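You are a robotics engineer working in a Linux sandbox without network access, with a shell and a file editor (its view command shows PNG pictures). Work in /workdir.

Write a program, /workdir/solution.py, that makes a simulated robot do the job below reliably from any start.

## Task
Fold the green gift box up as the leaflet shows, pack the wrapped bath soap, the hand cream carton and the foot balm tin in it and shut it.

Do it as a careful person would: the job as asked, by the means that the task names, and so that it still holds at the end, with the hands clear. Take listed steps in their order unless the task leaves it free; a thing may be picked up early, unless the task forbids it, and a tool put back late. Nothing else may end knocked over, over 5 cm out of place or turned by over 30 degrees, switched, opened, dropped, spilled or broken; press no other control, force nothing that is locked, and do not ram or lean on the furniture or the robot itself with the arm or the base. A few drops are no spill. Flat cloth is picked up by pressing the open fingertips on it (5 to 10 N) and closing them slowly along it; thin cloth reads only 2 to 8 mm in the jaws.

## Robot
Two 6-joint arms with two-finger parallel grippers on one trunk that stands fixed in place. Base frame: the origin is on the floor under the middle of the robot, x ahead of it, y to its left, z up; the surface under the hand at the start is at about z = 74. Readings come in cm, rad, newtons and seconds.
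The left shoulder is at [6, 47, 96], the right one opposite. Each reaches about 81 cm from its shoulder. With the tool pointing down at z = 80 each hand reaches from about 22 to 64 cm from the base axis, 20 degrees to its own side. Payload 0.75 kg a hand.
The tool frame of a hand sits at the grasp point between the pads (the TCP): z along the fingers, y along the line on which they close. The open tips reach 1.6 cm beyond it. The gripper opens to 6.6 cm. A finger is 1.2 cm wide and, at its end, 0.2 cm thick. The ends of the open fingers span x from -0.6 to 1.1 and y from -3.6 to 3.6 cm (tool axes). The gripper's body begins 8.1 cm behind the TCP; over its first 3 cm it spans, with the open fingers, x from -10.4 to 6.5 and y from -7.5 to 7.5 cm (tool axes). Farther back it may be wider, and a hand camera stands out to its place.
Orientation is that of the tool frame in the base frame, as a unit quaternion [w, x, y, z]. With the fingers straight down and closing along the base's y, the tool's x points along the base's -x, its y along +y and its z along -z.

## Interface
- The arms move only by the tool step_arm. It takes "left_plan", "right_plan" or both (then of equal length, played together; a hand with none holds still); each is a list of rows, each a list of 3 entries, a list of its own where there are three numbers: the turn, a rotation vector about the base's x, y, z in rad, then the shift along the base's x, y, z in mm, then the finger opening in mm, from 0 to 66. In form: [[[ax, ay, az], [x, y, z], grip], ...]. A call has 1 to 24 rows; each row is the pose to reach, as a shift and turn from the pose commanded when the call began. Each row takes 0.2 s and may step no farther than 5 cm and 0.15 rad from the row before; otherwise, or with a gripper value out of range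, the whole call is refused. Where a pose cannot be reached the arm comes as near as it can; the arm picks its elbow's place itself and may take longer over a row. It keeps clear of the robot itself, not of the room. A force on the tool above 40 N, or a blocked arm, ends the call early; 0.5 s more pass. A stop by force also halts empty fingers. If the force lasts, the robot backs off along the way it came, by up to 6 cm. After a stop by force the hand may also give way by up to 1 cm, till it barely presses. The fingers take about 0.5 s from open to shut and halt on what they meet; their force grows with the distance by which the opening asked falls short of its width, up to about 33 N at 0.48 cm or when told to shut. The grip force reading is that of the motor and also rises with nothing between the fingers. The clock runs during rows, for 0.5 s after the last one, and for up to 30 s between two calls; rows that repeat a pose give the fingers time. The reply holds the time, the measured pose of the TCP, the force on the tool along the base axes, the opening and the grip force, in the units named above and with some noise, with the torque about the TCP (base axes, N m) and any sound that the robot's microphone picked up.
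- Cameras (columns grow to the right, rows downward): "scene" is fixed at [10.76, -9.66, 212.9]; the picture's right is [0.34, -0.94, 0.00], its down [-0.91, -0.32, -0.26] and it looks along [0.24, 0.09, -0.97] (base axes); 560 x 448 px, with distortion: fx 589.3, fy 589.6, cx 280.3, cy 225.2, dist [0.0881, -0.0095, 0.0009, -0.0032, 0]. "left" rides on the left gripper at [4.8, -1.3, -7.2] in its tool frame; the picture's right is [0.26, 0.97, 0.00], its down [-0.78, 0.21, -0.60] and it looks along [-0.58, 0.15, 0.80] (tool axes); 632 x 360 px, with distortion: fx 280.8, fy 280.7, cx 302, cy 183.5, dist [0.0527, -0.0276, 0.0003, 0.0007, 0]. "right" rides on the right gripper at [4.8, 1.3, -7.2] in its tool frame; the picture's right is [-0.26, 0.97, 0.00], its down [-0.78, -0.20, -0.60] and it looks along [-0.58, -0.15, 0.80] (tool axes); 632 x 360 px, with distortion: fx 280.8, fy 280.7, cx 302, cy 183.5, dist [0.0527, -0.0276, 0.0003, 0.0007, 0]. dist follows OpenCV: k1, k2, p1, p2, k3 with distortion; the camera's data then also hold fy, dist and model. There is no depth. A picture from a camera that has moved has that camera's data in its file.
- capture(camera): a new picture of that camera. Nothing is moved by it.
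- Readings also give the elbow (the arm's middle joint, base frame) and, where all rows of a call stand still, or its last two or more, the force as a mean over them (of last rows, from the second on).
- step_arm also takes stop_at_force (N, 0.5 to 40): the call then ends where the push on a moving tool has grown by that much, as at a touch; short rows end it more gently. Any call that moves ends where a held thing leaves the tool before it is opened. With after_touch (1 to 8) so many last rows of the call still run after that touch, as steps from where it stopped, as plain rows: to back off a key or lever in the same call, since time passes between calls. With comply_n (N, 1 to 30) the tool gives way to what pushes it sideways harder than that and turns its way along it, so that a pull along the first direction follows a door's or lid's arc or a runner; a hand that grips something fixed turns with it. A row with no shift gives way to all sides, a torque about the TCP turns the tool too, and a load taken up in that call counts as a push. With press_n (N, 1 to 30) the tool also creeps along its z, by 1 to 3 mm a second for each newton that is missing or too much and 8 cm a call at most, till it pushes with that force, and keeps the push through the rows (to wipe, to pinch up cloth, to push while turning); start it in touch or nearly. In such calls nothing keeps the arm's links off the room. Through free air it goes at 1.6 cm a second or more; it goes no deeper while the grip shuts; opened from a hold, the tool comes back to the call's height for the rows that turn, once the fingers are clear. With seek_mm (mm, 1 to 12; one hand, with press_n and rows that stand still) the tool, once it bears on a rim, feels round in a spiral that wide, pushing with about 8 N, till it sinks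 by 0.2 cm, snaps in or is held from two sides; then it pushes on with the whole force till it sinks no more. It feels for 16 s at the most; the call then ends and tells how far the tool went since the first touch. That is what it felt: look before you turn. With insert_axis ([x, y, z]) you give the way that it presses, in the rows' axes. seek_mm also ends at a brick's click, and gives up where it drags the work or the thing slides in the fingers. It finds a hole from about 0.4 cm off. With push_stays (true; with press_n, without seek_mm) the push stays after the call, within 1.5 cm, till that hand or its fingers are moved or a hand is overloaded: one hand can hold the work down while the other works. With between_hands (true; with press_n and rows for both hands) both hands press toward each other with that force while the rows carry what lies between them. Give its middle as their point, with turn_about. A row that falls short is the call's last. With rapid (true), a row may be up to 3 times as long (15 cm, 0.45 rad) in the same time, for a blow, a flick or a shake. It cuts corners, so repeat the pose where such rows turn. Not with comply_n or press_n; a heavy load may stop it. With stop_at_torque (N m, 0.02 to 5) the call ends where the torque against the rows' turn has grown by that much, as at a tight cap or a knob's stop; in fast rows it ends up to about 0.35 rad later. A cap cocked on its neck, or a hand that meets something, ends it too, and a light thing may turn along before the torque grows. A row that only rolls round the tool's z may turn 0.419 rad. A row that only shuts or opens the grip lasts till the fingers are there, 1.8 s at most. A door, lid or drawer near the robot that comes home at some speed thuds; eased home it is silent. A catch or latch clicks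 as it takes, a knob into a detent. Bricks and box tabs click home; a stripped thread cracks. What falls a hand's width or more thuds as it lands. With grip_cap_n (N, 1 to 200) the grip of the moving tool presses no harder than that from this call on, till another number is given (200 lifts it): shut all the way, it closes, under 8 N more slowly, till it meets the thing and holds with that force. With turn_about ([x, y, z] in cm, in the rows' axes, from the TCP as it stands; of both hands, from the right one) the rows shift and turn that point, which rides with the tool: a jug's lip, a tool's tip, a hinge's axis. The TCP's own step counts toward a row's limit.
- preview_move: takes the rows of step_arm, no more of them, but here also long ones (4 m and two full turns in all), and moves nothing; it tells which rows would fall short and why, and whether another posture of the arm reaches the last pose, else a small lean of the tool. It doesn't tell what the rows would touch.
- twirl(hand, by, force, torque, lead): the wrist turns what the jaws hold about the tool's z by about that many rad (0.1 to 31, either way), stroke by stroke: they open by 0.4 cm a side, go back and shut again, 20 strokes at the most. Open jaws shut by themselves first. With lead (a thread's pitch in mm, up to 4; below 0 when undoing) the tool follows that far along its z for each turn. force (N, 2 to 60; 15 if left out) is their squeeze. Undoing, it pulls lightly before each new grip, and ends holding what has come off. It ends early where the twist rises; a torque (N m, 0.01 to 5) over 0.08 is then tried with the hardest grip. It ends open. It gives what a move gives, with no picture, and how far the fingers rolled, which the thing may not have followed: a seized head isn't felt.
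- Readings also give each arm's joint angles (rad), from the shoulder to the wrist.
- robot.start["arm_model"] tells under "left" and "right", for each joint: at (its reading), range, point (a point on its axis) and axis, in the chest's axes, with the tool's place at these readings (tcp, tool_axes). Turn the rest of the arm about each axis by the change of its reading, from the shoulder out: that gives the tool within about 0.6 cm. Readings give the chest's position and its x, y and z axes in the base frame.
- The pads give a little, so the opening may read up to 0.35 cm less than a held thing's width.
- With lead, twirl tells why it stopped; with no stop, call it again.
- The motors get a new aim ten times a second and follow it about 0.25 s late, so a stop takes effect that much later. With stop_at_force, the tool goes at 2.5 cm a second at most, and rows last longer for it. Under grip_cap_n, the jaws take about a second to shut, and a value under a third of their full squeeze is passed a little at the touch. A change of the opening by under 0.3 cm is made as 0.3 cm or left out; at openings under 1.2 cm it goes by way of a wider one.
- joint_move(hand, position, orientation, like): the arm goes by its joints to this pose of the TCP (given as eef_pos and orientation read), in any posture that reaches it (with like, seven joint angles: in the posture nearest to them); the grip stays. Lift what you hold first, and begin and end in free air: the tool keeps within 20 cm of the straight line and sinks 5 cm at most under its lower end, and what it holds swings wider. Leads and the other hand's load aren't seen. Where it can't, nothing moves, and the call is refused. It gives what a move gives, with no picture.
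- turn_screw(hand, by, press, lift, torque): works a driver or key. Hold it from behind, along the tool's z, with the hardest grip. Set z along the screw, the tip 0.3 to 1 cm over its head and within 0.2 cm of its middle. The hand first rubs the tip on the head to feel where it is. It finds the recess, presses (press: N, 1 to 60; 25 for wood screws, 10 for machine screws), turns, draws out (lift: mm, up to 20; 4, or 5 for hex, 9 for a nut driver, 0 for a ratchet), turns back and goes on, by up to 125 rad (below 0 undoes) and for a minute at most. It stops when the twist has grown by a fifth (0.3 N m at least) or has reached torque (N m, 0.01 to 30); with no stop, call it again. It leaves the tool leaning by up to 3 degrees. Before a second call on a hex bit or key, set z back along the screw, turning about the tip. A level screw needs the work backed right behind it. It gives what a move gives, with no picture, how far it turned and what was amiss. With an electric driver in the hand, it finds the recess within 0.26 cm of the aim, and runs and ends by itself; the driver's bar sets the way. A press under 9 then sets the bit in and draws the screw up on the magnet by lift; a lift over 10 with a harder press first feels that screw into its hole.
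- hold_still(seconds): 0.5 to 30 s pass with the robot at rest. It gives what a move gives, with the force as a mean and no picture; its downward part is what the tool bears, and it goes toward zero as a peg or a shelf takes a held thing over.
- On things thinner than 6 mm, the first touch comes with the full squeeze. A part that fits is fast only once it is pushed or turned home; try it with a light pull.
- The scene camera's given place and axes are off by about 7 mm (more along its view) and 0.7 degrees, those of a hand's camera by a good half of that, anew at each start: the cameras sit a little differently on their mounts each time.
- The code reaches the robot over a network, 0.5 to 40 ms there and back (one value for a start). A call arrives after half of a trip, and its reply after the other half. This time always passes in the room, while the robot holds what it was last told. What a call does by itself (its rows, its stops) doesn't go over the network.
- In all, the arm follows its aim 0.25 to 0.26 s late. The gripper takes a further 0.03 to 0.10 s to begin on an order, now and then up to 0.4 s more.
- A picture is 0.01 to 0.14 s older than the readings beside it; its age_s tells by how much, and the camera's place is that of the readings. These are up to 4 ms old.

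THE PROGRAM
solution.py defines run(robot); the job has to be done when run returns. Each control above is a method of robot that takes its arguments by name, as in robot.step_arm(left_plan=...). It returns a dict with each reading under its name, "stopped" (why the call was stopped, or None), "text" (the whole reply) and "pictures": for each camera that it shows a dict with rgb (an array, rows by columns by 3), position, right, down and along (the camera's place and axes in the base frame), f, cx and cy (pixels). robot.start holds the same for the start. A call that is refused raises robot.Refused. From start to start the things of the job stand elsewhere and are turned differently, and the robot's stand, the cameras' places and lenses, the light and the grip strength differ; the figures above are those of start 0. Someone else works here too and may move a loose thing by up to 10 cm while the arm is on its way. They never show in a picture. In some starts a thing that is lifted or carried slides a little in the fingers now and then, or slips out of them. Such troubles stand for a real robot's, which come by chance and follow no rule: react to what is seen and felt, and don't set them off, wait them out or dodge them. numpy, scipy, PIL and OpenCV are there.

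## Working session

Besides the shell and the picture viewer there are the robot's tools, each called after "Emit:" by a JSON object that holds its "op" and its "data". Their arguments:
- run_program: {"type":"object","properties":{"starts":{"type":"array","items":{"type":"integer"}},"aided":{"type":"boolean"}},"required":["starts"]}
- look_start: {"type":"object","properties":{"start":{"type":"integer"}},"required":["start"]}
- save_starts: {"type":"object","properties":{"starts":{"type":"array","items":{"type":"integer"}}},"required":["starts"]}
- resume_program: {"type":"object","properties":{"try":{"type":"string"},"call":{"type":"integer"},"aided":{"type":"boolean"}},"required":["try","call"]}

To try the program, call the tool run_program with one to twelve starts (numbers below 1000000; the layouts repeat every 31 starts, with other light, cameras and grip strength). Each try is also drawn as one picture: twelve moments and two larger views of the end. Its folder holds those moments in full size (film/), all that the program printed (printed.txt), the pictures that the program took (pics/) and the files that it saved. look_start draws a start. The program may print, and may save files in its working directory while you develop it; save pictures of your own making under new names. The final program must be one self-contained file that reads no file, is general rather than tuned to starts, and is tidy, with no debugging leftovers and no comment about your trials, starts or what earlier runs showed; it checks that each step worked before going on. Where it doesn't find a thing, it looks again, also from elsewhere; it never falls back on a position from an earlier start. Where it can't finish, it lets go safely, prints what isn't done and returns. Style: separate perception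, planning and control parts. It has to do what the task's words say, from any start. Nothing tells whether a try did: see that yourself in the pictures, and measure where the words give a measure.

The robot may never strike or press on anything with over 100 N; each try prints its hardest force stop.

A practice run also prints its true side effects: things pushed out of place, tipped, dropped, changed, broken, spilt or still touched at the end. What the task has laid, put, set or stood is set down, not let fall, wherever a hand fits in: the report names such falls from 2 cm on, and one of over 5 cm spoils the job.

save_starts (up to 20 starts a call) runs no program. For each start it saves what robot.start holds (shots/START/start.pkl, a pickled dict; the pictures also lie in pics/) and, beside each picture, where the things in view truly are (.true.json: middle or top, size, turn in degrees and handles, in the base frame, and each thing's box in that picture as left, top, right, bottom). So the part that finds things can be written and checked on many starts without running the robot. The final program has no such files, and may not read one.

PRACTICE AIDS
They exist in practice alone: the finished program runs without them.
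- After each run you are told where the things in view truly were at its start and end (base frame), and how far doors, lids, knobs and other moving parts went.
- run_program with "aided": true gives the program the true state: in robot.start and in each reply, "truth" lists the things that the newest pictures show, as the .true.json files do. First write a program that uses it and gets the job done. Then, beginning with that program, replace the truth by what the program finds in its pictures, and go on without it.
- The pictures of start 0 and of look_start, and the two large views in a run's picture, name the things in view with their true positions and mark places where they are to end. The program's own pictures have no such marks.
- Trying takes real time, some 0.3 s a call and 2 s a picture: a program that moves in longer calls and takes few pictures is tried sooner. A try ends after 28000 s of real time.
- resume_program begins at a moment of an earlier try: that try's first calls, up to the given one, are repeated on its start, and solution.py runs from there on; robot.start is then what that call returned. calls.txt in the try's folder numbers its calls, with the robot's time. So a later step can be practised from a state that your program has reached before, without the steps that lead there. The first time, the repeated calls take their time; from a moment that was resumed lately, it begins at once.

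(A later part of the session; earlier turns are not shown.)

View /workdir/runs/091_start5/film.png

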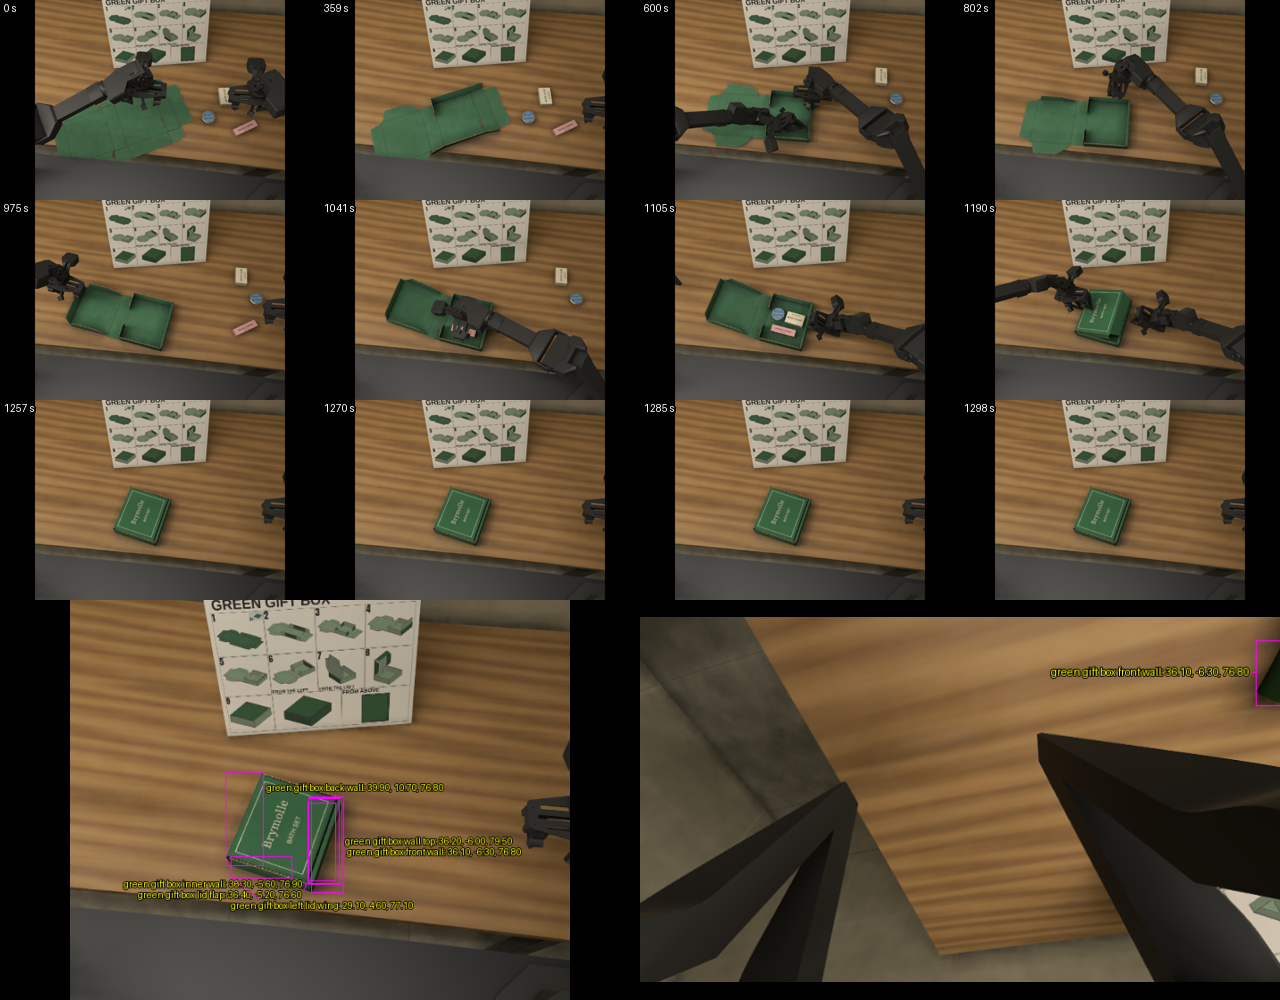

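```bash
cd /workdir; cut -c1-200 runs/091_start5/log.txt | awk '/^== 8/,0' | head -120
```

```text
== 8 #267 roll the front wall over the ears [247s] lbe=88 lfe=89 ls=84 rbe=88 rfe=89 rs=82
  #268 goods soap[ 51.4 -31.2   8. ]e[0.5 0.1 0. ] z75.1 t0 tin[ 51.2 -44.2  96.1]e[ 0.2  0.  -0. ] z75.1 t0 carton[ 38.  -39.3 123.1]e[0.4 0.1 2.1] z75.1 t0
  #272 goods soap[ 51.6 -31.    8.3]e[0.7 0.3 0.3] z75.1 t0
  #288 goods soap[ 62.3 -37.8 179.8]e[ 0.8  0.4 -0.2] z75.1 t0
  plan Front () 2.6 
  plan Pin ('left', (0, 11.5, 0.28), 30, 0, 270) 9.9 8.4
  #291 approach l [39.8 -2.   0.6] e[0.5 0.  0.1]  trim[-0.2  0.1 -0.1]0.4 w0.001
  #300 approach r [39.8 -2.   0.6] e[0.5 0.  0.1] fw=2/-0 wt=-1/0 iw=-2/-0 trim[-0.1  0.   0.1]0.5 w0.001
  #322 approach r [39.7 -2.   0.3] e[0.5 0.  0.3] fw=21/26 wt=54/34 iw=-7/7 trim[-0.1 -0.6 -0. ]0.2 w0.001
  plan Seat ((-6.3, 0, 1),) 3.5 
  #334 approach l [38.7 -0.2  1.9] e[ 0.6 -0.   0.4]  trim[0.3 0.1 0.1]0.5 w0.003
  #337 approach l [38.7 -0.2  1.9] e[ 0.6 -0.   0.4]  trim[0.1 0.2 0.1]0.4 w0.004
    !343 ['heard: click, click']
  #350 latch_front r [38.3 -0.4  0.4] e[ 0.1 -0.  -0.6]  trim[-0.  -0.   0.4]0.6 w0.007
== 9 #350 fold the right lid wing [319s] fw=90 iw=92 lbe=88 lfe=90 ls=89 rbe=88 rfe=90 rs=89 wt=87
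  #351 goods soap[ 61.9 -38.1 179.3]e[ 0.4  0.1 -0.7] z75.1 t0 tin[ 51.2 -44.1  96.1]e[ 0.2  0.1 -0. ] z75.1 t0 carton:-
  plan Bend ('right lid wing', 'left', 1, 0) 4.1 
  #356 approach l [38.3 -0.4  0.4] e[ 0.1 -0.  -0.7] rlw=6/0 trim[-0.1 -0.1  0.2]1.0 w0.003
  #364 bend l [37.9 -0.3 -0.3] e[ 0.  -0.1 -0.7] rlw=6/1 trim[-0.1 -0.1  0.2]1.1 w0.003
  #375 bend l [37.8 -0.2 -0.7] e[ 0.1 -0.1 -0.7] rlw=6/2 trim[-0.1 -0.   0.3]1.1 w0.002
  #386 bend l [36.9 -0.   0.3] e[ 0.1 -0.  -0.7] rlw=14/16 trim[-0.2 -0.1  0.1]0.8 w0.003
  #395 bend l [36.4 -0.   1.9] e[ 0.1 -0.  -0.6] rlw=27/34 trim[-0.1  0.1  0.2]0.5 w0.002
  #404 bend l [36.   0.1  1.4] e[ 0.  -0.  -0.7] rlw=55/60 trim[0.1 0.1 0.1]0.9 w0.002
  #416 bend l [35.8  0.1  1.2] e[ 0.1 -0.1 -0.6] rlw=81/85 trim[0.1 0.  0.2]0.9 w0.002
  #425 bend l [35.4  0.2  1.3] e[ 0.1 -0.1 -0.5] rlw=89/92 trim[ 0.  -0.1  0.2]0.6 w0.002
== 10 #425 fold the left lid wing [400s] fw=90 iw=93 lbe=88 lfe=90 ls=89 rbe=88 rfe=90 rlw=92 rs=89 wt=87
  move Carry ('right side', 'right', -1, 0, 20) [35.4  0.2  1.3] -> [ 36.5   0.  -10. ]
  #427 goods soap[ 61.9 -38.  179. ]e[ 0.4  0.2 -1. ] z75.1 t0 tin[ 51.2 -44.1  96.1]e[ 0.2  0.1 -0. ] z75.1 t0 carton[ 38.  -39.2 121. ]e[0.4 0.2 0. ] z75.1 t0
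  #430 approach r [35.4  0.3  1.4] e[ 0.1 -0.  -0.4]  trim[-0.3 -0.2  0.1]0.7 w0.018
  #438 move_box r [36.4  0.4 -9.1] e[ 0.1  0.1 -0.5]  trim[-0.3  0.1  0. ]1.1 w0.015
  #439 goods soap[ 61.9 -38.1 178.6]e[ 0.4  0.1 -1.4] z75.1 t0 tin[ 51.2 -44.1  96.1]e[ 0.2  0.1 -0. ] z75.1 t0 carton:-
  plan Bend ('left lid wing', 'left', 1, 0) 2.9 
  #443 approach l [36.4  0.4 -9.3] e[ 0.1  0.1 -0.8] llw=-6/0 trim[0.  0.2 0.1]0.2 w0.002
  #454 bend l [36.4  0.4 -9.9] e[ 0.1  0.2 -0.8] llw=19/23 trim[-0.   0.1  0.2]0.4 w0.001
  #465 bend l [ 36.3   0.3 -10.7] e[ 0.   0.2 -0.8] llw=41/41 trim[-0.1  0.2  0.2]0.5 w0.002
  #476 bend l [ 36.2   0.4 -10.5] e[ 0.1  0.2 -0.8] llw=80/80 trim[-0.1  0.1  0.1]0.7 w0.002
  #485 bend l [ 35.9   0.5 -10.4] e[ 0.1  0.1 -0.8] llw=91/90 trim[-0.   0.1  0.1]0.5 w0.001
== 11 #485 fold the lid flap [451s] fw=90 iw=93 lbe=88 lfe=90 llw=90 ls=89 rbe=88 rfe=90 rlw=92 rs=89 wt=86
  #486 goods soap[ 61.9 -38.1 178.3]e[ 0.4  0.1 -1.7] z75.1 t0 tin[ 51.2 -44.2  96.1]e[ 0.2  0.  -0. ] z75.1 t0 carton[ 38.  -39.2 121.1]e[0.4 0.2 0.1] z75.1 t0
  plan Bend ('lid flap', 'left', 1, 0) 9.2 
  #489 approach l [ 35.9   0.5 -10.3] e[ 0.1  0.1 -0.8] lf=-4/1 trim[-0.   0.2 -0. ]0.3 w0.001
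  #498 bend l [ 35.8   0.5 -10.3] e[ 0.1  0.2 -0.8] lf=29/25 trim[0.1 0.  0. ]0.2 w0.001
  #507 bend l [ 35.8   0.5 -10.2] e[ 0.1  0.2 -0.7] lf=45/43 trim[ 0.1  0.  -0. ]0.2 w0.002
  #518 bend l [ 35.8   0.6 -10.3] e[ 0.1  0.2 -0.8] lf=76/75 trim[ 0.1  0.  -0. ]0.3 w0.002
== 12 #518 raise the back wall and the lid [485s] fw=90 iw=93 lbe=88 lfe=90 llw=90 ls=89 lf=75 rbe=87 rfe=90 rlw=92 rs=89 wt=86
  #519 goods soap[ 61.9 -38.  178.8]e[ 0.4  0.2 -1.2] z75.1 t0 tin[ 51.2 -44.2  96.1]e[ 0.2  0.  -0. ] z75.1 t0 carton[ 38.  -39.2 121.3]e[0.4 0.2 0.3] z75.1 t0
  plan LidLift (1, -45) 2.2 
  plan Pin ('right', (0, -1, 0.28), 30, 0, 180) 6.1 3.1
  #522 approach r [ 35.7   0.5 -10.5] e[ 0.   0.1 -1. ]  trim[ 0.2 -0.1  0.2]0.4 w0.007
  #529 approach l [ 35.8   0.6 -10.4] e[ 0.1  0.2 -0.9] bw=2/0 l=-3/-0 trim[0.1 0.  0.1]0.4 w0.001
  plan LidPush (1,) 13.3 
  #539 approach l [ 35.7   1.  -10.3] e[ 0.1  0.5 -1.5] bw=12/22 l=11/-1 trim[ 0.1  0.5 -0.2]0.6 w0.005
== 13 #540 pack the carton [505s] bw=22 fw=90 iw=93 lbe=88 lfe=90 llw=90 ls=89 lf=70 rbe=88 rfe=90 rlw=92 rs=89 wt=86
  #544 goods carton[ 38.1 -39.3 120.2]e[ 0.5  0.1 -0.8] z75.1 t0
  #553 put r [ 35.8   0.9 -10.1] e[ 0.2  0.4 -1.3]  trim[ 0.1 -0.   0.3]0.3 w0.013
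  #563 goods carton[32.2  1.9 81.1]e[0.4 0.5 0.1] z75.4 t0
== 14 #563 pack the tin [516s] bw=22 fw=90 iw=93 lbe=88 lfe=90 llw=90 ls=89 lf=70 rbe=88 rfe=90 rlw=92 rs=89 wt=86
  #565 goods tin[ 51.6 -43.8 169.1]e[0.6 0.4 0. ] z75.1 t0
  #575 put r [36.2  0.9 -8.7] e[0.6 0.4 0.1]  trim[0.4 0.1 0.6]1.5 w0.001
  #585 goods tin[ 39.1   5.  153. ]e[0.4 0.5 0. ] z75.4 t0
== 15 #585 pack the soap [527s] bw=22 fw=90 iw=93 lbe=88 lfe=90 llw=90 ls=89 lf=70 rbe=88 rfe=90 rlw=92 rs=89 wt=86
  #587 goods soap[ 62.2 -37.9  -0.1]e[ 0.7  0.3 -0.1] z75.1 t0
  #597 put r [36.1  0.9 -9.1] e[ 0.5  0.4 -0.4]  trim[0.4 0.3 0.3]1.1 w0.024
  #606 goods soap[37.6 -2.  79.5]e[0.4 0.7 0.5] z75.4 t0
== 16 #606 shut the lid [536s] bw=22 fw=90 iw=93 lbe=88 lfe=90 llw=90 ls=89 lf=70 rbe=88 rfe=90 rlw=92 rs=89 wt=86
  plan Tuck (1,) 7.5 
  #609 approach r [35.6  0.8 -9.9] e[ 0.   0.3 -1.2] bw=23/22 l=-3/-1 trim[ 0.2 -0.1  0.3]0.6 w0.002
  plan LidPush (1,) 13.1 
  #618 approach l [35.7  0.8 -9.7] e[ 0.1  0.2 -1.1] bw=25/22 l=-6/-1 trim[0.1 0.3 0. ]0.3 w0.001
  #625 swing_lid r [35.6  0.8 -9. ] e[ 0.   0.2 -0.4] l=54/58 lf=50/70 trim[-0.1 -0.2 -0. ]0.2 w0.041
    !631 ['stopped in row 4 (right hand): the force on the tool passed its limit at 41 N (the readings are from after the']
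Trying again: a move was stopped: stopped in row 4 (right hand): the force on the tool passed its limit at 41 N (the readings are from after the stop); the commanded pose is now the measured one.
  #638 persist  [36.9  2.2 -9.6] e[ 0.2  0.2 -1.3] bw=50/49 l=46/45 lf=92/75 w0.012
  plan Tuck (1,) 7.1 
  #641 approach r [37.   2.2 -8.9] e[ 0.3  0.2 -0.5] bw=53/49 l=42/45 trim[-0.  -0.3  0.3]0.6 w0.007
  plan LidPush (1,) 13.9 
  #649 approach l [36.9  2.2 -8.8] e[ 0.1  0.2 -0.5] bw=56/49 l=38/45 trim[-0.1 -0.1 -0.1]0.5 w0.006
  #655 swing_lid r [ 37.8   2.4 -10.3] e[ 0.7  0.6 -0.4] l=46/56 lf=78/75 trim[ 0.   0.1 -0. ]0.2 w0.046
  #666 tuck_flap r [ 37.4   2.  -11.9] e[ 0.1  0.5 -1.6] l=58/67 lf=36/75 trim[-0.  -0.   0.1]0.3 w0.027
Trying again: the flap did not go in.
  #673 persist  [ 37.2   2.3 -11.4] e[ 0.1  0.3 -1.6] bw=52/50 l=45/46 lf=82/60 w0.014
  plan Tuck (1,) 6.4 
  #676 approach r [ 37.2   2.2 -10.6] e[ 0.1  0.2 -0.7] bw=55/50 l=41/46 trim[-0.  -0.3  0.3]0.5 w0.008
  plan LidPush (1,) 13.9 
  #684 approach l [ 37.2   2.2 -10.4] e[ 0.1  0.2 -0.6] bw=57/50 l=37/46 trim[-0.2 -0.2 -0.3]0.9 w0.005
  #690 swing_lid r [ 38.4   2.4 -13.6] e[ 0.7  0.8 -0.7] l=39/56 lf=73/60 trim[0.  0.2 0.2]0.2 w0.019
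  #699 tuck_flap r [ 37.8   2.6 -13. ] e[-0.2  0.4 -0.5] l=81/95 lf=79/85 trim[-0.1 -0.1  0. ]0.2 w0.007
Trying again: the flap did not go in.
  #706 persist  [ 37.8   2.5 -12.6] e[-0.2  0.3 -0. ] bw=90/88 l=81/94 lf=80/86 w0.010
  plan Tuck (1,) 6.1 
  #709 approach r [ 37.8   2.6 -12.5] e[-0.2  0.4 -0.5] bw=90/88 l=82/94 trim[-0.  -0.1 -0. ]0.1 w0.006
  #714 shut  [ 37.8   2.5 -12.5] e[-0.2  0.3 -0.5] bw=90/88 l=80/94 w0.010
Trying again: the lid has sprung open.
  #715 persist  [ 37.8   2.6 -12.9] e[-0.2  0.4 -0.9] bw=90/88 l=81/94 lf=80/86 w0.013
  plan Tuck (1,) 5.9 
  #718 approach r [ 37.8   2.6 -12.7] e[-0.2  0.4 -0.7] bw=90/88 l=82/94 trim[-0.1 -0.1  0. ]0.2 w0.005
  #723 shut  [ 37.8   2.6 -12.6] e[-0.2  0.4 -0.6] bw=90/88 l=80/94 w0.009
Trying again: the lid has sprung open.
  #724 persist  [ 37.8   2.5 -12.5] e[-0.2  0.3 -0.5] bw=90/88 l=81/94 lf=82/86 w0.009
  plan Tuck (1,) 6.1 
  #727 approach r [ 37.8   2.6 -12.7] e[-0.2  0.4 -0.7] bw=90/88 l=82/94 trim[ 0.1 -0.1  0. ]0.2 w0.005
  #732 shut  [ 37.8   2.5 -12.5] e[-0.2  0.3 -0.5] bw=90/88 l=81/94 w0.008
FAILED Setback('the lid has sprung open')
travel err [0.4 0.7 0.8] [-0.1  0.  -0.1]
#732 [654s] bw=88 fw=90 iw=94 lbe=112 lfe=90 llw=89 ls=91 l=94 lf=85 rbe=90 rfe=90 rlw=90 rs=91 wt=86
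```

```bash
cd /workdir; cat src/c_see.py
```

```text
# ---------------------------------------------------------------- perception

NO_RIMS = np.zeros((0, 4, 3))
CARD_COLOUR = np.array([0.283, 0.42, 0.297])
LEFT_MOUNT = (np.array([4.83, -1.28, -7.2]),
              np.array([[0.2563, -0.7757, -0.5768], [0.9666, 0.2057, 0.1528], [0.0002, -0.5967, 0.8025]]))
MOUNTS = {'left': LEFT_MOUNT,
          'right': (LEFT_MOUNT[0] * [1, -1, 1], LEFT_MOUNT[1] * np.outer([1, -1, 1], [-1, 1, 1]))}


def doubt(cm, deg):
    """Standard deviations of a pose's shift and rotation vector."""
    return np.r_[[cm] * 3, [np.radians(deg)] * 3]


def camera_pose(picture):
    return np.array(picture['position']), np.c_[picture['right'], picture['down'], picture['along']]


def colour_gains(pictures):
    """Channel gains that give the card its known colour, or None if no card shows."""
    rgb = np.vstack([p['rgb'][::3, ::3].reshape(-1, 3) for p in pictures]).astype(float)
    card = rgb[(rgb[:, 1] - rgb[:, 0] > 0.085 * (rgb.sum(1) + 15)) & (rgb[:, 1] > 60)]
    if len(card) < 100:
        return None
    return CARD_COLOUR / np.median(card / card.sum(1, keepdims=True), axis=0)


class View:
    """An undistorted picture, the colours of its pixels and the camera that took it.

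    `error` is a small move of the camera about `pivot` that a fit may find, and `doubt`
    says how large it is expected to be.  A hand camera's pivot is the tool's point.
    """

    def __init__(self, picture, gains, position, axes, pivot=None, shrink=1):
        K = np.array([[picture['f'], 0, picture['cx']], [0, picture['fy'], picture['cy']], [0, 0, 1.]])
        rgb = cv2.undistort(np.asarray(picture['rgb']), K, np.array(picture['dist'], float))
        rgb = cv2.resize(rgb.astype(np.float32), None, fx=1 / shrink, fy=1 / shrink, interpolation=cv2.INTER_AREA)
        self.focus, self.centre = np.diag(K)[:2] / shrink, (K[:2, 2] + 0.5) / shrink - 0.5
        self.position, self.axes = position, axes
        self.pivot = position if pivot is None else pivot
        self.error, self.doubt = np.zeros(6), np.zeros(6)
        red, green, blue = np.moveaxis(cv2.GaussianBlur(rgb, (0, 0), 0.5) * np.float32(gains), -1, 0)
        self.light = red + green + blue + 15
        self.green = (green - red) / self.light
        self.yellow = (red + green - 2 * blue) / 2 / self.light
        self.vivid = 0.476 * self.green + 0.879 * self.yellow
        self.free = np.ones(self.light.shape, np.float32)

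    def camera(self, error=None):
        error = self.error if error is None else error
        R = from_rotvec(error[3:])
        return self.pivot + error[:3] + R @ (self.position - self.pivot), R @ self.axes

    def project(self, points, error=None):
        position, axes = self.camera(error)
        local = (points - position) @ axes
        return local[..., :2] / np.maximum(local[..., 2:], 0.3) * self.focus + self.centre

    def on_level(self, pixels, z=TABLE):
        """Where the rays of these pixels meet a level plane."""
        position, axes = self.camera()
        flat = (np.asarray(pixels, float) - self.centre) / self.focus
        rays = np.concatenate([flat, np.ones_like(flat[..., :1])], -1) @ axes.T
        return position + rays * (z - position[2]) / np.minimum(rays[..., 2:], -0.05)

    def hide_fingers(self, R, gap):
        """Leave out what the fingers cover, since they mirror the colours around them."""
        finger = np.array([(-0.3, -0.1, 1.7), (0.95, -0.1, 1.7), (0.95, 0.35, 1.7), (-0.3, 0.35, 1.7),
                           (-1.6, 0, -1.9), (1.6, 0, -1.4), (1.6, 1.6, -1.4), (-1.6, 2, -1.9),
                           (-3.2, 0, -5), (-3.2, 5, -5), (2.6, 4.5, -4.5), (2.2, 0, -4.5)])
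        for side in (-1, 1):
            points = self.pivot + ((finger + Y * gap / 20) * (1, side, 1)) @ R.T
            cv2.fillConvexPoly(self.free, cv2.convexHull(self.project(points).astype(np.int32)), 0)

    def hide(self, thing):
        self.free *= self.draw(thing.solids(), NO_RIMS, None, (0, 0, *self.light.shape[::-1])) < 0

    def card_evidence(self):
        """Per pixel: +1 for green card to -1 for table or cut edge, and how much that counts."""
        return (np.clip((self.green - 0.005) / 0.09, -1, 1),
                np.clip((self.vivid - 0.06) / 0.025, 0, 1) * np.clip(self.light / 30 - 2, 0, 1) * self.free)

    def wood(self):
        return (self.green < -0.055) & (self.vivid > 0.07) & (self.light > 130)

    def draw(self, solids, rims, error, window):
        """The picture these pieces would give within a window: +1 on them, -1 beside them."""
        fine, (x0, y0, x1, y1) = 3, window
        position, axes = self.camera(error)
        canvas = np.zeros(((y1 - y0) * fine, (x1 - x0) * fine), np.uint8)

        def pixels(local):
            spots = local[..., :2] / local[..., 2:] * self.focus + self.centre - (x0, y0)
            return np.round(((spots + 0.5) * fine - 0.5) * 8).astype(np.int32)

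        for solid in solids:
            a = (solid - position) @ axes
            if a[..., 2].min() < 1:
                b = np.roll(a, 1, axis=1)
                cut = (a[..., 2] < 1) != (b[..., 2] < 1)
                share = (1 - a[cut][:, 2:]) / (b[cut] - a[cut])[:, 2:]
                a = np.vstack([a[a[..., 2] >= 1], a[cut] + share * (b[cut] - a[cut])])
            if a.size:
                cv2.fillConvexPoly(canvas, cv2.convexHull(pixels(a.reshape(-1, 3))), 255, shift=3)
        local = (rims - position) @ axes
        cv2.fillPoly(canvas, list(pixels(local[local[..., 2].min(1) > 1])), 0, shift=3)
        return cv2.resize(canvas, (x1 - x0, y1 - y0), interpolation=cv2.INTER_AREA).astype(np.float32) / 127.5 - 1


class Match:
    """Compares drawings of one thing with the evidence in one view."""

    def __init__(self, view, evidence, thing, border):
        self.view = view
        points = np.vstack([solid.reshape(-1, 3) for solid in thing.solids()])
        spots, size = view.project(points), np.array(view.light.shape[::-1])
        x0, y0 = np.clip(spots.min(0) - border, 0, size - 8).astype(int)
        x1, y1 = np.clip(spots.max(0) + border, (x0 + 8, y0 + 8), size).astype(int)
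        self.window = (x0, y0, x1, y1)
        self.seen, self.weight = (layer[y0:y1, x0:x1].astype(np.float32) for layer in evidence)
        self.range = np.percentile(norm(points - view.position), 20)

    def sight(self, thing):
        return thing.rims_in_sight(self.view.camera()[0]) if isinstance(thing, Box) else None

    def residual(self, thing, sight, error=None, blur=0.7):
        rims = NO_RIMS if sight is None else thing.rims()[sight]
        drawn = cv2.GaussianBlur(self.view.draw(thing.solids(), rims, error, self.window), (0, 0), 0.7)
        misfit = (drawn - self.seen) * self.weight
        if blur >= 2:
            misfit = cv2.resize(misfit, None, fx=1 / blur, fy=1 / blur, interpolation=cv2.INTER_AREA)
        return cv2.GaussianBlur(misfit, (0, 0), 1.2 if blur >= 2 else blur).ravel()

    def cost(self, thing):
        return float(np.square(self.residual(thing, self.sight(thing))).sum())


def wrong_share(matches, thing):
    """The share of the thing's area on which drawings and pictures disagree; 1 if it is hardly seen."""
    areas = [(m.weight * (m.seen > 0)).sum() for m in matches]
    shares = [(np.abs(m.residual(thing, m.sight(thing))) > 1.2).sum() / area
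              for m, area in zip(matches, areas) if area > 40]
    return np.mean(shares) if shares else 1.


def align(matches, build, spread, lever, blurs):
    """Fit the numbers x of a thing `build(x)`, and the views' errors, to the pictures.

    x starts from zero with standard deviations `spread`; a unit of x moves the thing's
    edges by about `lever` cm.  Returns x and the information matrix of the whole fit.
    """
    count = len(spread)
    sigma = np.concatenate([spread] + [np.maximum(m.view.doubt, 1e-7) for m in matches])
    x = np.concatenate([np.zeros(count)] + [m.view.error for m in matches])
    for blur in blurs:
        information, pull = np.diag(sigma ** -2.), -x / sigma ** 2 * (sigma > 1e-6)
        thing = build(x[:count])
        for i, match in enumerate(matches):
            own = np.arange(6) + count + 6 * i
            columns = [k for k in [*range(count), *own] if sigma[k] > 1e-6]
            sight, step = match.sight(thing), 0.6 * max(blur, 1) * match.range / match.view.focus[0]
            levers = np.r_[lever, np.tile([1, 1, 1] + [match.range] * 3, len(matches))]

            def residual(k=0, by=0.):
                z = x + by * (np.arange(len(x)) == k)
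                return match.residual(build(z[:count]) if by and k < count else thing, sight, z[own], blur)

            J = np.array([(residual(k, step / levers[k]) - residual(k, -step / levers[k])) * levers[k] / 2 / step
                          for k in columns], float)
            information[np.ix_(columns, columns)] += 0.15 * J @ J.T
            pull[columns] -= 0.15 * J @ residual()
        x = x + np.linalg.solve(information, pull)
        for i, match in enumerate(matches):
            match.view.error = x[count + 6 * i:count + 6 * i + 6]
    return x[:count], information


def fit_pose(matches, thing, cm, deg, blurs):
    x, _ = align(matches, lambda x: thing.moved(thing.pose + x), [cm, cm, deg], [1, 1, 0.2], blurs)
    return thing.moved(thing.pose + x)


def search_box(views, box, yaws):
    """The place and turn, anywhere on the table, at which the box best covers the green."""
    xs, ys = np.arange(-20., 100), np.arange(-80., 100)
    grid = np.stack(np.meshgrid(xs, ys, [TABLE]), -1)[:, :, 0]
    plans = [cv2.remap(np.multiply(*view.card_evidence()).astype(np.float32),
                       view.project(grid).astype(np.float32), None, cv2.INTER_LINEAR) for view in views]
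    best = []
    for yaw in yaws:
        cover = 0
        for view, plan in zip(views, plans):
            stamp = np.zeros((101, 101), np.float32)
            for solid in box.moved((*box.pose[:2], yaw)).solids():
                shadow = view.on_level(view.project(solid.reshape(-1, 3)))[:, :2] - box.pose[:2] + 50
                cv2.fillConvexPoly(stamp, cv2.convexHull(np.round(shadow * 8).astype(np.int32)), 1, shift=3)
            cover = cover + cv2.filter2D(plan, -1, stamp, borderType=cv2.BORDER_CONSTANT)
        _, score, _, (column, row) = cv2.minMaxLoc(cover)
        best.append((score, xs[column], ys[row], yaw))
    return box.moved(max(best)[1:])


def track_box(views, box, hinges, drift):
    """Refit the box after it may have drifted; `hinges` gives the range each named one may be in.

    The first view is the scene camera's.  Also returns the share of the green that does not fit.
    """
    for view in views:
        view.error = np.zeros(6)
    matches = [Match(view, view.card_evidence(), box, 40) for view in views]
    box = fit_pose(matches[:1], box, drift, 3 * drift, (6, 3, 3, 2) if drift > 1 else (3, 2))
    names = list(hinges)

    def cost(box):
        return sum(match.cost(box) for match in matches)

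    if any(PANELS[name].parent in names for name in names) and len(names) < 4:
        coarse = [np.arange(*hinges[name], 3. + 6 * len(names)) for name in names]
        box = min([box] + [box.folded(dict(zip(names, angles))) for angles in itertools.product(*coarse)], key=cost)
    for name in names * min(len(names), 2):
        box = min([box.folded({name: angle}) for angle in np.arange(*hinges[name], 3.)], key=cost)

    def build(x):
        return Box(*(box.pose + x[:3]), {**box.angles, **{n: box.angles[n] + d for n, d in zip(names, x[3:])}})

    x, _ = align(matches, build, [0.5, 0.5, 1.5] + [6] * len(names), [1, 1, 0.2] + [0.1] * len(names),
                 (4, 3, 2, 2, 1, 1, 0.7))
    return build(x), wrong_share(matches, build(x))


def find_mount(hand, pictures, gap):
    """How a hand camera really sits, from the edges of the fingers in its pictures."""
    inner, inner_root = np.array([-0.14, -0.05, 1.61]), np.array([-1.38, 0.29, -1.9])
    outer, outer_root = np.array([0.81, 0.23, 1.61]), np.array([1.44, 1.45, -1.4])
    edges = [(inner, inner_root, np.linspace(0.06, 0.95, 10)), (outer, outer_root, np.linspace(0.06, 0.8, 10)),
             (inner, np.array([0.81, -0.04, 1.61]), np.linspace(0.25, 0.75, 4))]
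    middle = (inner + inner_root + outer + outer_root) / 4
    spots, ahead, within = np.moveaxis(np.array([
        (np.array([a + (b - a) * t, a + (b - a) * (t + 0.01), middle]) + Y * gap / 20) * (1, side, 1)
        for side in (1, -1) for a, b, shares in edges for t in shares]), 1, 0)
    views = [View(picture, np.ones(3), *MOUNTS[hand]) for picture in pictures]
    lights, view, sigma = [gaussian_filter(v.light / 3, 0.6) for v in views], views[0], doubt(0.35, 0.23)
    for reach in (28, 20, 10, 5, 3, 3):
        pixels = view.project(spots)
        normals = (view.project(ahead) - pixels)[:, ::-1] * (1, -1)
        normals *= (np.sign(((pixels - view.project(within)) * normals).sum(1)) / norm(normals))[:, None]
        steps = np.arange(-reach, reach + 0.01, 0.5)
        lines = pixels[:, None] + steps[:, None] * normals[:, None]
        found = []
        for light in lights:
            level = map_coordinates(light, [lines[..., 1], lines[..., 0]], order=1, mode='nearest')
            rise = level[:, 2:] - level[:, :-2]
            peak = (rise / (level[:, 1:-1] + 20)).argmax(1)[:, None]
            weight = np.maximum(rise, 0) ** 2 * (np.abs(np.arange(rise.shape[1]) - peak) < 4) + 1e-9
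            found.append((weight @ steps[1:-1] / weight.sum(1), np.take_along_axis(rise, peak, 1)[:, 0] > 4))

        def misfit(error):
            shift = ((view.project(spots, error) - pixels) * normals).sum(1)
            return np.concatenate([(shift - edge) * clear * 2 for edge, clear in found] + [error / sigma])

        view.error = least_squares(misfit, view.error, loss='soft_l1', f_scale=2, x_scale=sigma).x
    return view.camera()


def sight_tool(view, R, blank):
    """The tool's pose in the flat blank's axes as one picture gives it, with a weight matrix."""
    view.doubt = doubt(1.5, 5)
    match = Match(view, view.card_evidence(), blank, 80)
    _, information = align([match], lambda x: blank, [], [], (14, 14, 10, 10, 6, 6, 3, 3, 2, 1, 1, 0.7))
    if wrong_share([match], blank) > 0.03:
        return None
    spread = np.linalg.inv(information) + np.diag(doubt(0.12, 0.25) ** 2)
    return (blank.to_local(view.pivot + view.error[:3]), blank.R.T @ from_rotvec(view.error[3:]) @ R,
            np.linalg.cholesky(np.linalg.inv(spread)).T)


def solve_offsets(sightings, blank):
    """The joints' zero errors and the blank's pose that agree best with all sightings."""
    sigma = np.r_[1.5, 1.5, 1., np.tile(np.radians([4, 2.3, 2.3, 6, 3, 6]), 2)]

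    def split(x):
        return Placed(*(blank.pose + x[:3])), {'left': x[3:9], 'right': x[9:]}

    def misfit(x):
        place, offsets = split(x)
        errors = [x / sigma]
        for hand, q, (p_seen, R_seen, weight) in sightings:
            p, R = forward(hand, q + offsets[hand])
            errors.append(weight @ np.r_[p - place.to_base(p_seen), to_rotvec(R @ (place.R @ R_seen).T)])
        return np.concatenate(errors)

    place, offsets = split(least_squares(misfit, np.zeros(15), loss='soft_l1', f_scale=1.5, x_scale=sigma).x)
    return blank.moved(place.pose), offsets


def blobs(mask, closing):
    """The outlines of a mask's patches, the largest first."""
    mask = cv2.morphologyEx(mask.astype(np.uint8), cv2.MORPH_CLOSE, np.ones((closing, closing), np.uint8))
    return sorted(cv2.findContours(mask, cv2.RETR_EXTERNAL, cv2.CHAIN_APPROX_NONE)[0], key=cv2.contourArea)[::-1]


def filled(view, outline):
    return cv2.fillConvexPoly(np.zeros(view.light.shape, np.float32), cv2.convexHull(outline), 1)


class Tabletop:
    """The part of the table that the scene camera sees, as a convex outline."""

    def __init__(self, view):
        top = cv2.morphologyEx((view.wood() | (view.green > 0.08)).astype(np.uint8), cv2.MORPH_OPEN, np.ones((5, 5)))
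        wood = view.wood() & (top > 0)
        corners = [view.on_level(np.argwhere(wood & (filled(view, outline) > 0))[:, ::-1])
                   for outline in blobs(top, 3) if cv2.contourArea(outline) > 2500]
        corners = np.vstack([c for c in corners if len(c) and np.median(c[:, 0]) > 20])[:, :2]
        self.outline = cv2.convexHull(corners.astype(np.float32))[:, 0].astype(float)

    def inside(self, points):
        """How far within the edge points are."""
        along = np.roll(self.outline, -1, 0) - self.outline
        inward = along[:, ::-1] * (-1, 1) / norm(along)[:, None]
        return (points[..., :2] @ inward.T - (self.outline * inward).sum(1)).min(-1)


def pale(view):
    """Pixels that are as light as paper, judged by the table's wood."""
    paper = 1.2 * np.median(view.light[view.wood()]) if view.wood().any() else 400
    return (view.light > paper) & (np.abs(view.green + 0.015) < 0.04) & (view.yellow < 0.115)


def find_leaflet(views):
    """The pose in which the sheet best covers paper and its margin does not, or None."""
    def patch(across, heights):
        return np.array([(z * Leaflet.SLOPE - (z == 0) * 1.2, y, z) for y in across for z in heights])

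    sheet = patch(np.linspace(-20, 20, 13), (1, 2.5, 8, 14, 20, 25))
    margin = np.vstack([patch(np.linspace(-20, 20, 21), (0,)), patch((-22.2, 22.2), np.linspace(1, 25, 12))])
    points, shares = np.vstack([sheet, margin]), np.r_[[1 / len(sheet)] * len(sheet), [-1 / len(margin)] * len(margin)]
    papers = [cv2.morphologyEx(pale(v).astype(np.float32), cv2.MORPH_CLOSE, np.ones((9, 9))) for v in views]
    best, reach = np.array([68., 8., 0.]), np.array([32., 52., 60.])
    for step, blur in ((2.5, 4), (1., 2), (0.4, 1)):
        axes = [np.arange(-r, r + 0.01, s) + b for b, r, s in zip(best, reach, (step, step, 3 * step))]
        poses = np.stack(np.meshgrid(*axes), -1).reshape(-1, 3).astype(np.float32)
        spots = points @ np.swapaxes(turn(UP, poses[:, 2]), 1, 2) + np.c_[poses[:, :2], [TABLE] * len(poses)][:, None]
        score = 0
        for view, paper in zip(views, papers):
            evidence = cv2.GaussianBlur((paper - view.wood()) * view.free, (0, 0), blur)
            score += cv2.remap(evidence, view.project(spots).astype(np.float32), None, cv2.INTER_LINEAR) @ shares
        best, reach = poses[score.argmax()], 2 * np.array([step, step, 3 * step])
    return Leaflet(*best) if score.max() > 0.6 else None


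def good_mask(view, name):
    if name == 'tin':
        return (view.yellow < -0.035) & (view.green > 0.015) & (view.light > 120)
    if name == 'carton':
        return (view.green < -0.055) & (view.vivid < 0.045) & (view.light > 170)
    return pale(view) & (view.yellow > 0.03)


def find_good(view, name, allowed):
    """A good's pose from its colour and outline, or None; `allowed(point)` limits where."""
    mask = good_mask(view, name) & (view.free > 0)
    closing = max(3, int(0.9 * view.focus[0] / (view.position[2] - TABLE)))
    found = []
    for outline in blobs(cv2.morphologyEx(mask.astype(np.uint8), cv2.MORPH_OPEN, np.ones((2, 2))), closing)[:8]:
        top = view.on_level(outline[:, 0], TABLE + GOOD_HEIGHT)[:, :2].astype(np.float32)
        middle, (a, b), yaw = cv2.minAreaRect(top)
        good = Good(name, *middle, yaw if a > b else yaw + 90)
        if not 0.35 < a * b / good.length / good.width < 3 or not allowed(good.origin):
            continue
        patch = filled(view, outline)
        evidence = (2 * patch - 1, np.maximum(patch, (view.vivid > 0.07) | (name == 'tin')) * view.free)
        match = Match(view, evidence, good, 25)
        good = fit_pose([match], good, 3, 1e-7 if name == 'tin' else 30, (3, 3, 2, 2, 1, 1))
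        found.append((wrong_share([match], good), good))
    share, good = min(found, key=lambda f: f[0], default=(1, None))
    return good if share < 0.2 else None


class Eyes:
    """What is known of the cameras; turns their pictures into views."""

    def __init__(self, pictures):
        self.scene = camera_pose(pictures['scene'])
        self.mounts, self.gains = dict(MOUNTS), dict.fromkeys(pictures, np.ones(3))
        for camera, picture in pictures.items():
            self.balance(camera, [picture])

    def balance(self, camera, pictures):
        gains = colour_gains(pictures)
        if gains is not None:
            self.gains[camera] = gains

    def scene_view(self, picture):
        return View(picture, self.gains['scene'], *self.scene)

    def hand_view(self, hand, picture, q, gap):
        (p, R), (position, axes) = forward(hand, q), self.mounts[hand]
        view = View(picture, self.gains[hand], p + R @ position, R @ axes, pivot=p, shrink=2)
        view.hide_fingers(R, gap)
        view.doubt = doubt(0.25, 0.5)
        return view

    def calibrate(self, shots, scene, blank, leaflet):
        """From pictures of the flat blank, find the cameras' places; returns the blank and the joints' errors.

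        Each shot is a hand, its joint readings and its picture, taken with open fingers.
        """
        for hand in HANDS:
            pictures = [picture for taker, _, picture in shots if taker == hand]
            self.balance(hand, pictures)
            self.mounts[hand] = find_mount(hand, pictures, 66)
        offsets = dict.fromkeys(HANDS, np.zeros(6))
        for _ in range(3):
            sightings = []
            for hand, q, picture in shots:
                view = self.hand_view(hand, picture, q + offsets[hand], 66)
                view.hide(leaflet)
                sighting = sight_tool(view, forward(hand, q + offsets[hand])[1], blank)
                sightings += [(hand, q, sighting)] if sighting else []
            blank, offsets = solve_offsets(sightings, blank)
        if min(sum(taker == hand for taker, *_ in sightings) for hand in HANDS) < 3:
            raise Setback('the hand cameras do not show the flat box clearly')
        scene.doubt = doubt(0.8, 0.7)
        align([Match(scene, scene.card_evidence(), blank, 40)], lambda x: blank, [], [], (6, 6, 3, 3, 2, 1, 1, 0.7))
        self.scene = scene.camera()
        return blank, offsets
```

```bash
cd /workdir; cat src/a_head.py; sed -n '/^# .*box\|^Panel\|^class Box/,$p' src/b_model.py | head -170; cat dev/v2.py
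```

```text
"""Fold the green gift box, pack the three goods in it and shut it.

The parts, in order: geometry, models (arms, box, goods), perception, planning,
control, skills and the job.  Lengths are in cm, angles in degrees, joint angles
and rotation vectors in rad, finger openings in mm and forces in N.

The box's own axes: the origin is under the middle of its floor, +y points to the
lid, -y to the front wall, z up.  A hinge reads 0 when flat and 90 when folded.
"""
import itertools
import re
from collections import namedtuple

import cv2
import numpy as np
from scipy.ndimage import gaussian_filter, map_coordinates
from scipy.optimize import least_squares
from scipy.spatial import cKDTree
from scipy.spatial.transform import Rotation


class Trouble(Exception):
    """A step could not be done."""


class Setback(Trouble):
    """A step went wrong, but may be tried again."""


class Cramped(Setback):
    """The hands have no room for a step where the box now stands."""


# ---------------------------------------------------------------- geometry

X, Y, UP = np.eye(3)
ZERO = np.zeros(3)
FLAT = np.array([1., 1., 0.])
DOWN = np.diag([-1., 1., -1.])
TABLE = 74.


def sin(deg):
    return np.sin(np.radians(deg))


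def cos(deg):
    return np.cos(np.radians(deg))


def norm(v):
    return np.linalg.norm(v, axis=-1)


def unit(v):
    return np.asarray(v, float) / norm(v)


def wrap(deg, period=360):
    return (deg + period / 2) % period - period / 2


def spin(axis, rad):
    """Rotation matrix (or a stack of them) about a unit axis."""
    x, y, z = axis
    cross = np.array([[0, -z, y], [z, 0, -x], [-y, x, 0]])
    rad = np.asarray(rad, float)[..., None, None]
    return np.eye(3) + np.sin(rad) * cross + (1 - np.cos(rad)) * (cross @ cross)


def turn(axis, deg):
    return spin(axis, np.radians(deg))


def from_rotvec(w):
    return spin(w / (norm(w) + 1e-12), norm(w))


def to_rotvec(R):
    return Rotation.from_matrix(R).as_rotvec()


def lean(towards, deg):
    """The direction that points down and by `deg` towards a level direction."""
    return unit(towards) * sin(deg) - UP * cos(deg)


def tool_axes(fingers, closing):
    """The tool frame with its fingers and its closing line along these directions."""
    z = unit(fingers)
    y = unit(closing - z * (closing @ z))
    return np.c_[np.cross(y, z), y, z]


Panel = namedtuple('Panel', 'parent crease outward outline')


def cut_blank():
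    """The panels of the flat blank, each with its crease and its anticlockwise outline."""
    def band(x0, y0, x1, y1):
        return [(x0, y0), (x1, y1), (-x1, y1), (-x0, y0)]

    ear = [(10, 8.32), (14.75, 8.32), (14.75, 12.4), (13.75, 14.2), (10, 14.2)]
    wing = [(9.15, 14.5), (11, 15.3), (12, 16.6), (13.55, 19.5), (13.55, 28.1), (9.15, 29.7)]
    side = [(9.65, -8.32), (14.95, -8.32), (14.95, 8.32), (9.65, 8.32)]
    panels = {
        'floor': (None, (0, 0), (0, 0), band(9.65, -8.65, 9.65, 8.65)),
        'front wall': ('floor', (0, -8.65), (0, -1), band(9.65, -13.96, 9.65, -8.65)),
        'wall top': ('front wall', (0, -13.96), (0, -1), band(9.2, -14.63, 9.2, -13.96)),
        'inner wall': ('wall top', (0, -14.63), (0, -1), band(8.75, -19.7, 9.15, -14.63)),
        'back wall': ('floor', (0, 8.65), (0, 1), band(9.65, 8.65, 9.65, 13.96)),
        'lid': ('back wall', (0, 13.96), (0, 1), band(9.15, 13.96, 9.15, 30.28)),
        'lid flap': ('lid', (0, 30.28), (0, 1), band(8.6, 30.28, 7.35, 34.87))}
    for name, sx in (('left', -1), ('right', 1)):
        def mirrored(points, sy=1):
            return [(sx * x, sy * y) for x, y in points][::sx * sy]
        panels[f'{name} side'] = ('floor', (sx * 9.65, 0), (sx, 0), mirrored(side))
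        panels[f'{name} lid wing'] = ('lid', (sx * 9.15, 23.8), (sx, 0), mirrored(wing))
        for end, sy in (('front', -1), ('back', 1)):
            panels[f'{name} {end} ear'] = (f'{name} side', (sx * 12.3, sy * 8.32), (0, sy),
                                           mirrored(ear, sy))
    return {name: Panel(parent, np.r_[crease, 0.], np.r_[outward, 0.], np.pad(outline, ((0, 0), (0, 1))))
            for name, (parent, crease, outward, outline) in panels.items()}


def cut_rims(panels):
    """For each panel the short pieces of its cut (not creased) edge, as strips of four corners."""
    rims = {}
    for name, panel in panels.items():
        creases = [p for p in panels.values() if p.parent and (p is panel or p.parent == name)]
        strips = []
        for a, b in zip(panel.outline, np.roll(panel.outline, -1, 0)):
            if any(abs((a - c.crease) @ c.outward) + abs((b - c.crease) @ c.outward) < 0.01 for c in creases):
                continue
            ends = np.linspace(a, b, int(norm(b - a) / 1.5) + 2)
            half = UP * CARD / 2
            strips += [(c - half, d - half, d + half, c + half) for c, d in zip(ends, ends[1:])]
        rims[name] = np.array(strips).reshape(-1, 4, 3)
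    return rims


PANELS = cut_blank()
RIMS = cut_rims(PANELS)


class Placed:
    """Something that stands on the table at x, y, turned by yaw."""

    def __init__(self, x, y, yaw):
        self.pose = np.array([x, y, yaw], float)
        self.origin, self.R = np.array([x, y, TABLE]), turn(UP, yaw)

    def to_base(self, points):
        return self.origin + np.asarray(points, float) @ self.R.T

    def to_local(self, points):
        return (points - self.origin) @ self.R

    def at(self, x, y, z=0.):
        return self.to_base([x, y, z])


class Box(Placed):
    """The gift box: where it stands and how far each hinge is folded."""

    def __init__(self, x=0., y=0., yaw=0., angles=None):
        super().__init__(x, y, yaw)
        self.angles = {**dict.fromkeys(PANELS, 0.), **(angles or {})}
        self.frames = {'floor': (self.R, self.at(0, 0, CARD / 2))}
        for name, panel in list(PANELS.items())[1:]:
            R, t = self.frames[panel.parent]
            fold = turn((panel.outward[1], -panel.outward[0], 0), self.angles[name])
            self.frames[name] = (R @ fold, t + R @ (panel.crease - fold @ panel.crease))

    def moved(self, pose):
        return Box(*pose, self.angles)

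    def folded(self, angles):
        return Box(*self.pose, {**self.angles, **angles})

    def on(self, name, points):
        """Where points of a panel, given as on the flat blank, now are."""
        R, t = self.frames[name]
        return t + np.asarray(points, float) @ R.T

    def cloud(self):
        """Points spread over all panels."""
        points = []
        for name, panel in PANELS.items():
            ring = np.vstack([np.linspace(a, b, int(norm(b - a) / 2.5) + 1, endpoint=False)
                              for a, b in zip(panel.outline, np.roll(panel.outline, -1, 0))])
            middle = ring.mean(0)
            shares = np.linspace(1, 0, int(np.ptp(ring, axis=0)[:2].min() / 5) + 1, endpoint=False)
            points += [self.on(name, middle + (ring - middle) * share) for share in shares]
        return np.vstack(points)

    def solids(self):
        """Convex pieces for drawing, each as its two faces."""
        return [self.on(name, [panel.outline - UP * CARD / 2, panel.outline + UP * CARD / 2])
                for name, panel in PANELS.items()]

    def rims(self):
        return np.concatenate([self.on(name, rim) for name, rim in RIMS.items()])

    def rims_in_sight(self, eye):
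        """Which cut edges face this point with no panel in between."""
        rims = self.rims()
        out = np.cross(rims[:, 1] - rims[:, 0], rims[:, 3] - rims[:, 0])
        spots = rims.mean(1) + 0.05 * out / norm(out)[:, None]
        seen = ((eye - spots) * out).sum(1) > 0
        for name, panel in PANELS.items():
            R, t = self.frames[name]
            a, b = (spots - t) @ R, (eye - t) @ R
            share = a[:, 2] / (a[:, 2] - b[2] + 1e-9)
            hit = a + share[:, None] * (b - a)
            inward = np.cross(UP, np.roll(panel.outline, -1, 0) - panel.outline)
            inside = (hit @ inward.T > (panel.outline * inward).sum(1) - 0.1 * norm(inward)).all(1)
            seen &= ~(inside & (share > 0) & (share < 1) & (np.abs(a[:, 2]) > CARD / 2))
        return seen


GOOD_HEIGHT = 2.2
GOOD_SIZES = {'soap': (7.5, 4.8), 'tin': (5.4, 5.4), 'carton': (10., 2.8)}


class Good(Placed):
    """One of the things to pack; its length lies along its own x."""

    def __init__(self, name, x, y, yaw):
        super().__init__(x, y, yaw)
        self.name, (self.length, self.width) = name, GOOD_SIZES[name]

    def moved(self, pose):
        return Good(self.name, *pose)

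    def ring(self, z, scale=1.):
        if self.name == 'tin':
            shape = np.c_[cos(np.arange(0, 360, 20)), sin(np.arange(0, 360, 20))]
        else:
            shape = np.array([(1, -1), (1, -0.5), (1, 0), (1, 1), (0.5, 1), (0, 1), (-0.5, 1)], float)
            shape = np.vstack([shape, -shape])
        return self.to_base(np.c_[shape * (self.length, self.width) * scale / 2, np.full(len(shape), z)])

    def cloud(self):
        return np.vstack([self.ring(GOOD_HEIGHT), self.at(0, 0, GOOD_HEIGHT)])

    def solids(self):
        """What shows the good's colour: all of it, but only the label of the tin."""
        if self.name == 'tin':
            return [np.array([self.ring(GOOD_HEIGHT, 0.87)] * 2)]
        return [np.array([self.ring(0), self.ring(GOOD_HEIGHT)])]


class Leaflet(Placed):
    """The leaflet on its stand; the origin is the middle of its foot, its own x points behind it."""
    WIDTH, HEIGHT, DEPTH, SLOPE = 42., 26.5, 19.3, 0.47

    def moved(self, pose):
        return Leaflet(*pose)

    def solids(self):
        sheet = self.to_base([(z * self.SLOPE, side * self.WIDTH / 2, z)
                              for side, z in ((-1, 0), (1, 0), (1, self.HEIGHT), (-1, self.HEIGHT))])
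        return [np.array([sheet, sheet])]
import sys,pickle,glob,cv2,numpy as np; sys.path.insert(0,'/workdir/dev')
from view import montage,bright
def load(run):
    r=str(run).split('_'); d=[x for x in sorted(glob.glob(f'/workdir/runs/{int(r[0]):03d}_*')) if len(r)<2 or x.endswith('start'+r[1])][0]
    L=pickle.load(open(d+'/log2.pkl','rb'))
    for e in L: e['pic']['rgb']=cv2.imdecode(e['pic']['rgb'],1)
    return L
if __name__=='__main__':
    L=load(sys.argv[1]); sel=eval(sys.argv[2]); cols=int(sys.argv[3]) if len(sys.argv)>3 else 3; sc=float(sys.argv[4]) if len(sys.argv)>4 else 0.7
    ims=[]
    for e in L:
        if e['n'] not in sel: continue
        im=e['pic']['rgb'][:,:,::-1]
        if e['cam']!='scene': im=im[::-1,::-1]
        else: im=im[60:420]
        im=bright(im.copy()); cv2.putText(im,f"#{e['n']} {e['cam']} {e['tag']}",(4,18),0,0.6,(0,255,255),2); ims.append(im)
    montage(ims,cols,sc)
```

```bash
cd /workdir; ls dev tmp | head -80; cat dev/view.py | head -40; python3 dev/v2.py 91_5 "[624,625,655,666,699,709]" 3 0.68
```

```text
dev:
__pycache__
build.py
ctl.py
lib.py
model.py
prog.py
skills.py
v2.py
view.py
vis.py
wrap.py

tmp:
a.py
col.py
col2.py
err.pkl
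fing.py
hand.py
k.py
layouts.pkl
outl.py
reach.py
scenes0.png
scenes1.png
scenes2.png
seat.py
t1.py
t2.py
t3.py
v.png
import sys,pickle,cv2,numpy as np,glob
def load(run):
    d=sorted(glob.glob(f'/workdir/runs/{int(run):03d}_*'))[0]; return pickle.load(open(d+'/log.pkl','rb'))
def montage(ims,cols,scale=1,out='/workdir/tmp/v.png'):
    h=max(i.shape[0] for i in ims); w=max(i.shape[1] for i in ims)
    ims=[cv2.copyMakeBorder(i,0,h-i.shape[0],0,w-i.shape[1],cv2.BORDER_CONSTANT) for i in ims]
    while len(ims)%cols: ims.append(np.zeros_like(ims[0]))
    m=np.vstack([np.hstack(ims[i:i+cols]) for i in range(0,len(ims),cols)])
    if scale!=1: m=cv2.resize(m,None,fx=scale,fy=scale,interpolation=cv2.INTER_AREA if scale<1 else cv2.INTER_CUBIC)
    cv2.imwrite(out,m)
def bright(im,g=0.7): return (255*(im/255.)**g).astype(np.uint8)
if __name__=='__main__':
    L=load(sys.argv[1]); sel=eval(sys.argv[2]) if len(sys.argv)>2 else None
    cols=int(sys.argv[3]) if len(sys.argv)>3 else 3; sc=float(sys.argv[4]) if len(sys.argv)>4 else 1
    ims=[]
    for i,e in enumerate(L):
        if sel is not None and i not in sel: continue
        im=e['pic']['rgb'][:,:,::-1]
        if e['cam']!='scene': im=im[::-1,::-1]
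        im=bright(im.copy()); cv2.putText(im,f"{i} #{e['n']} {e['cam']} {e['tag']}",(4,18),0,0.6,(0,255,255),2); ims.append(im)
    montage(ims,cols,sc)
```

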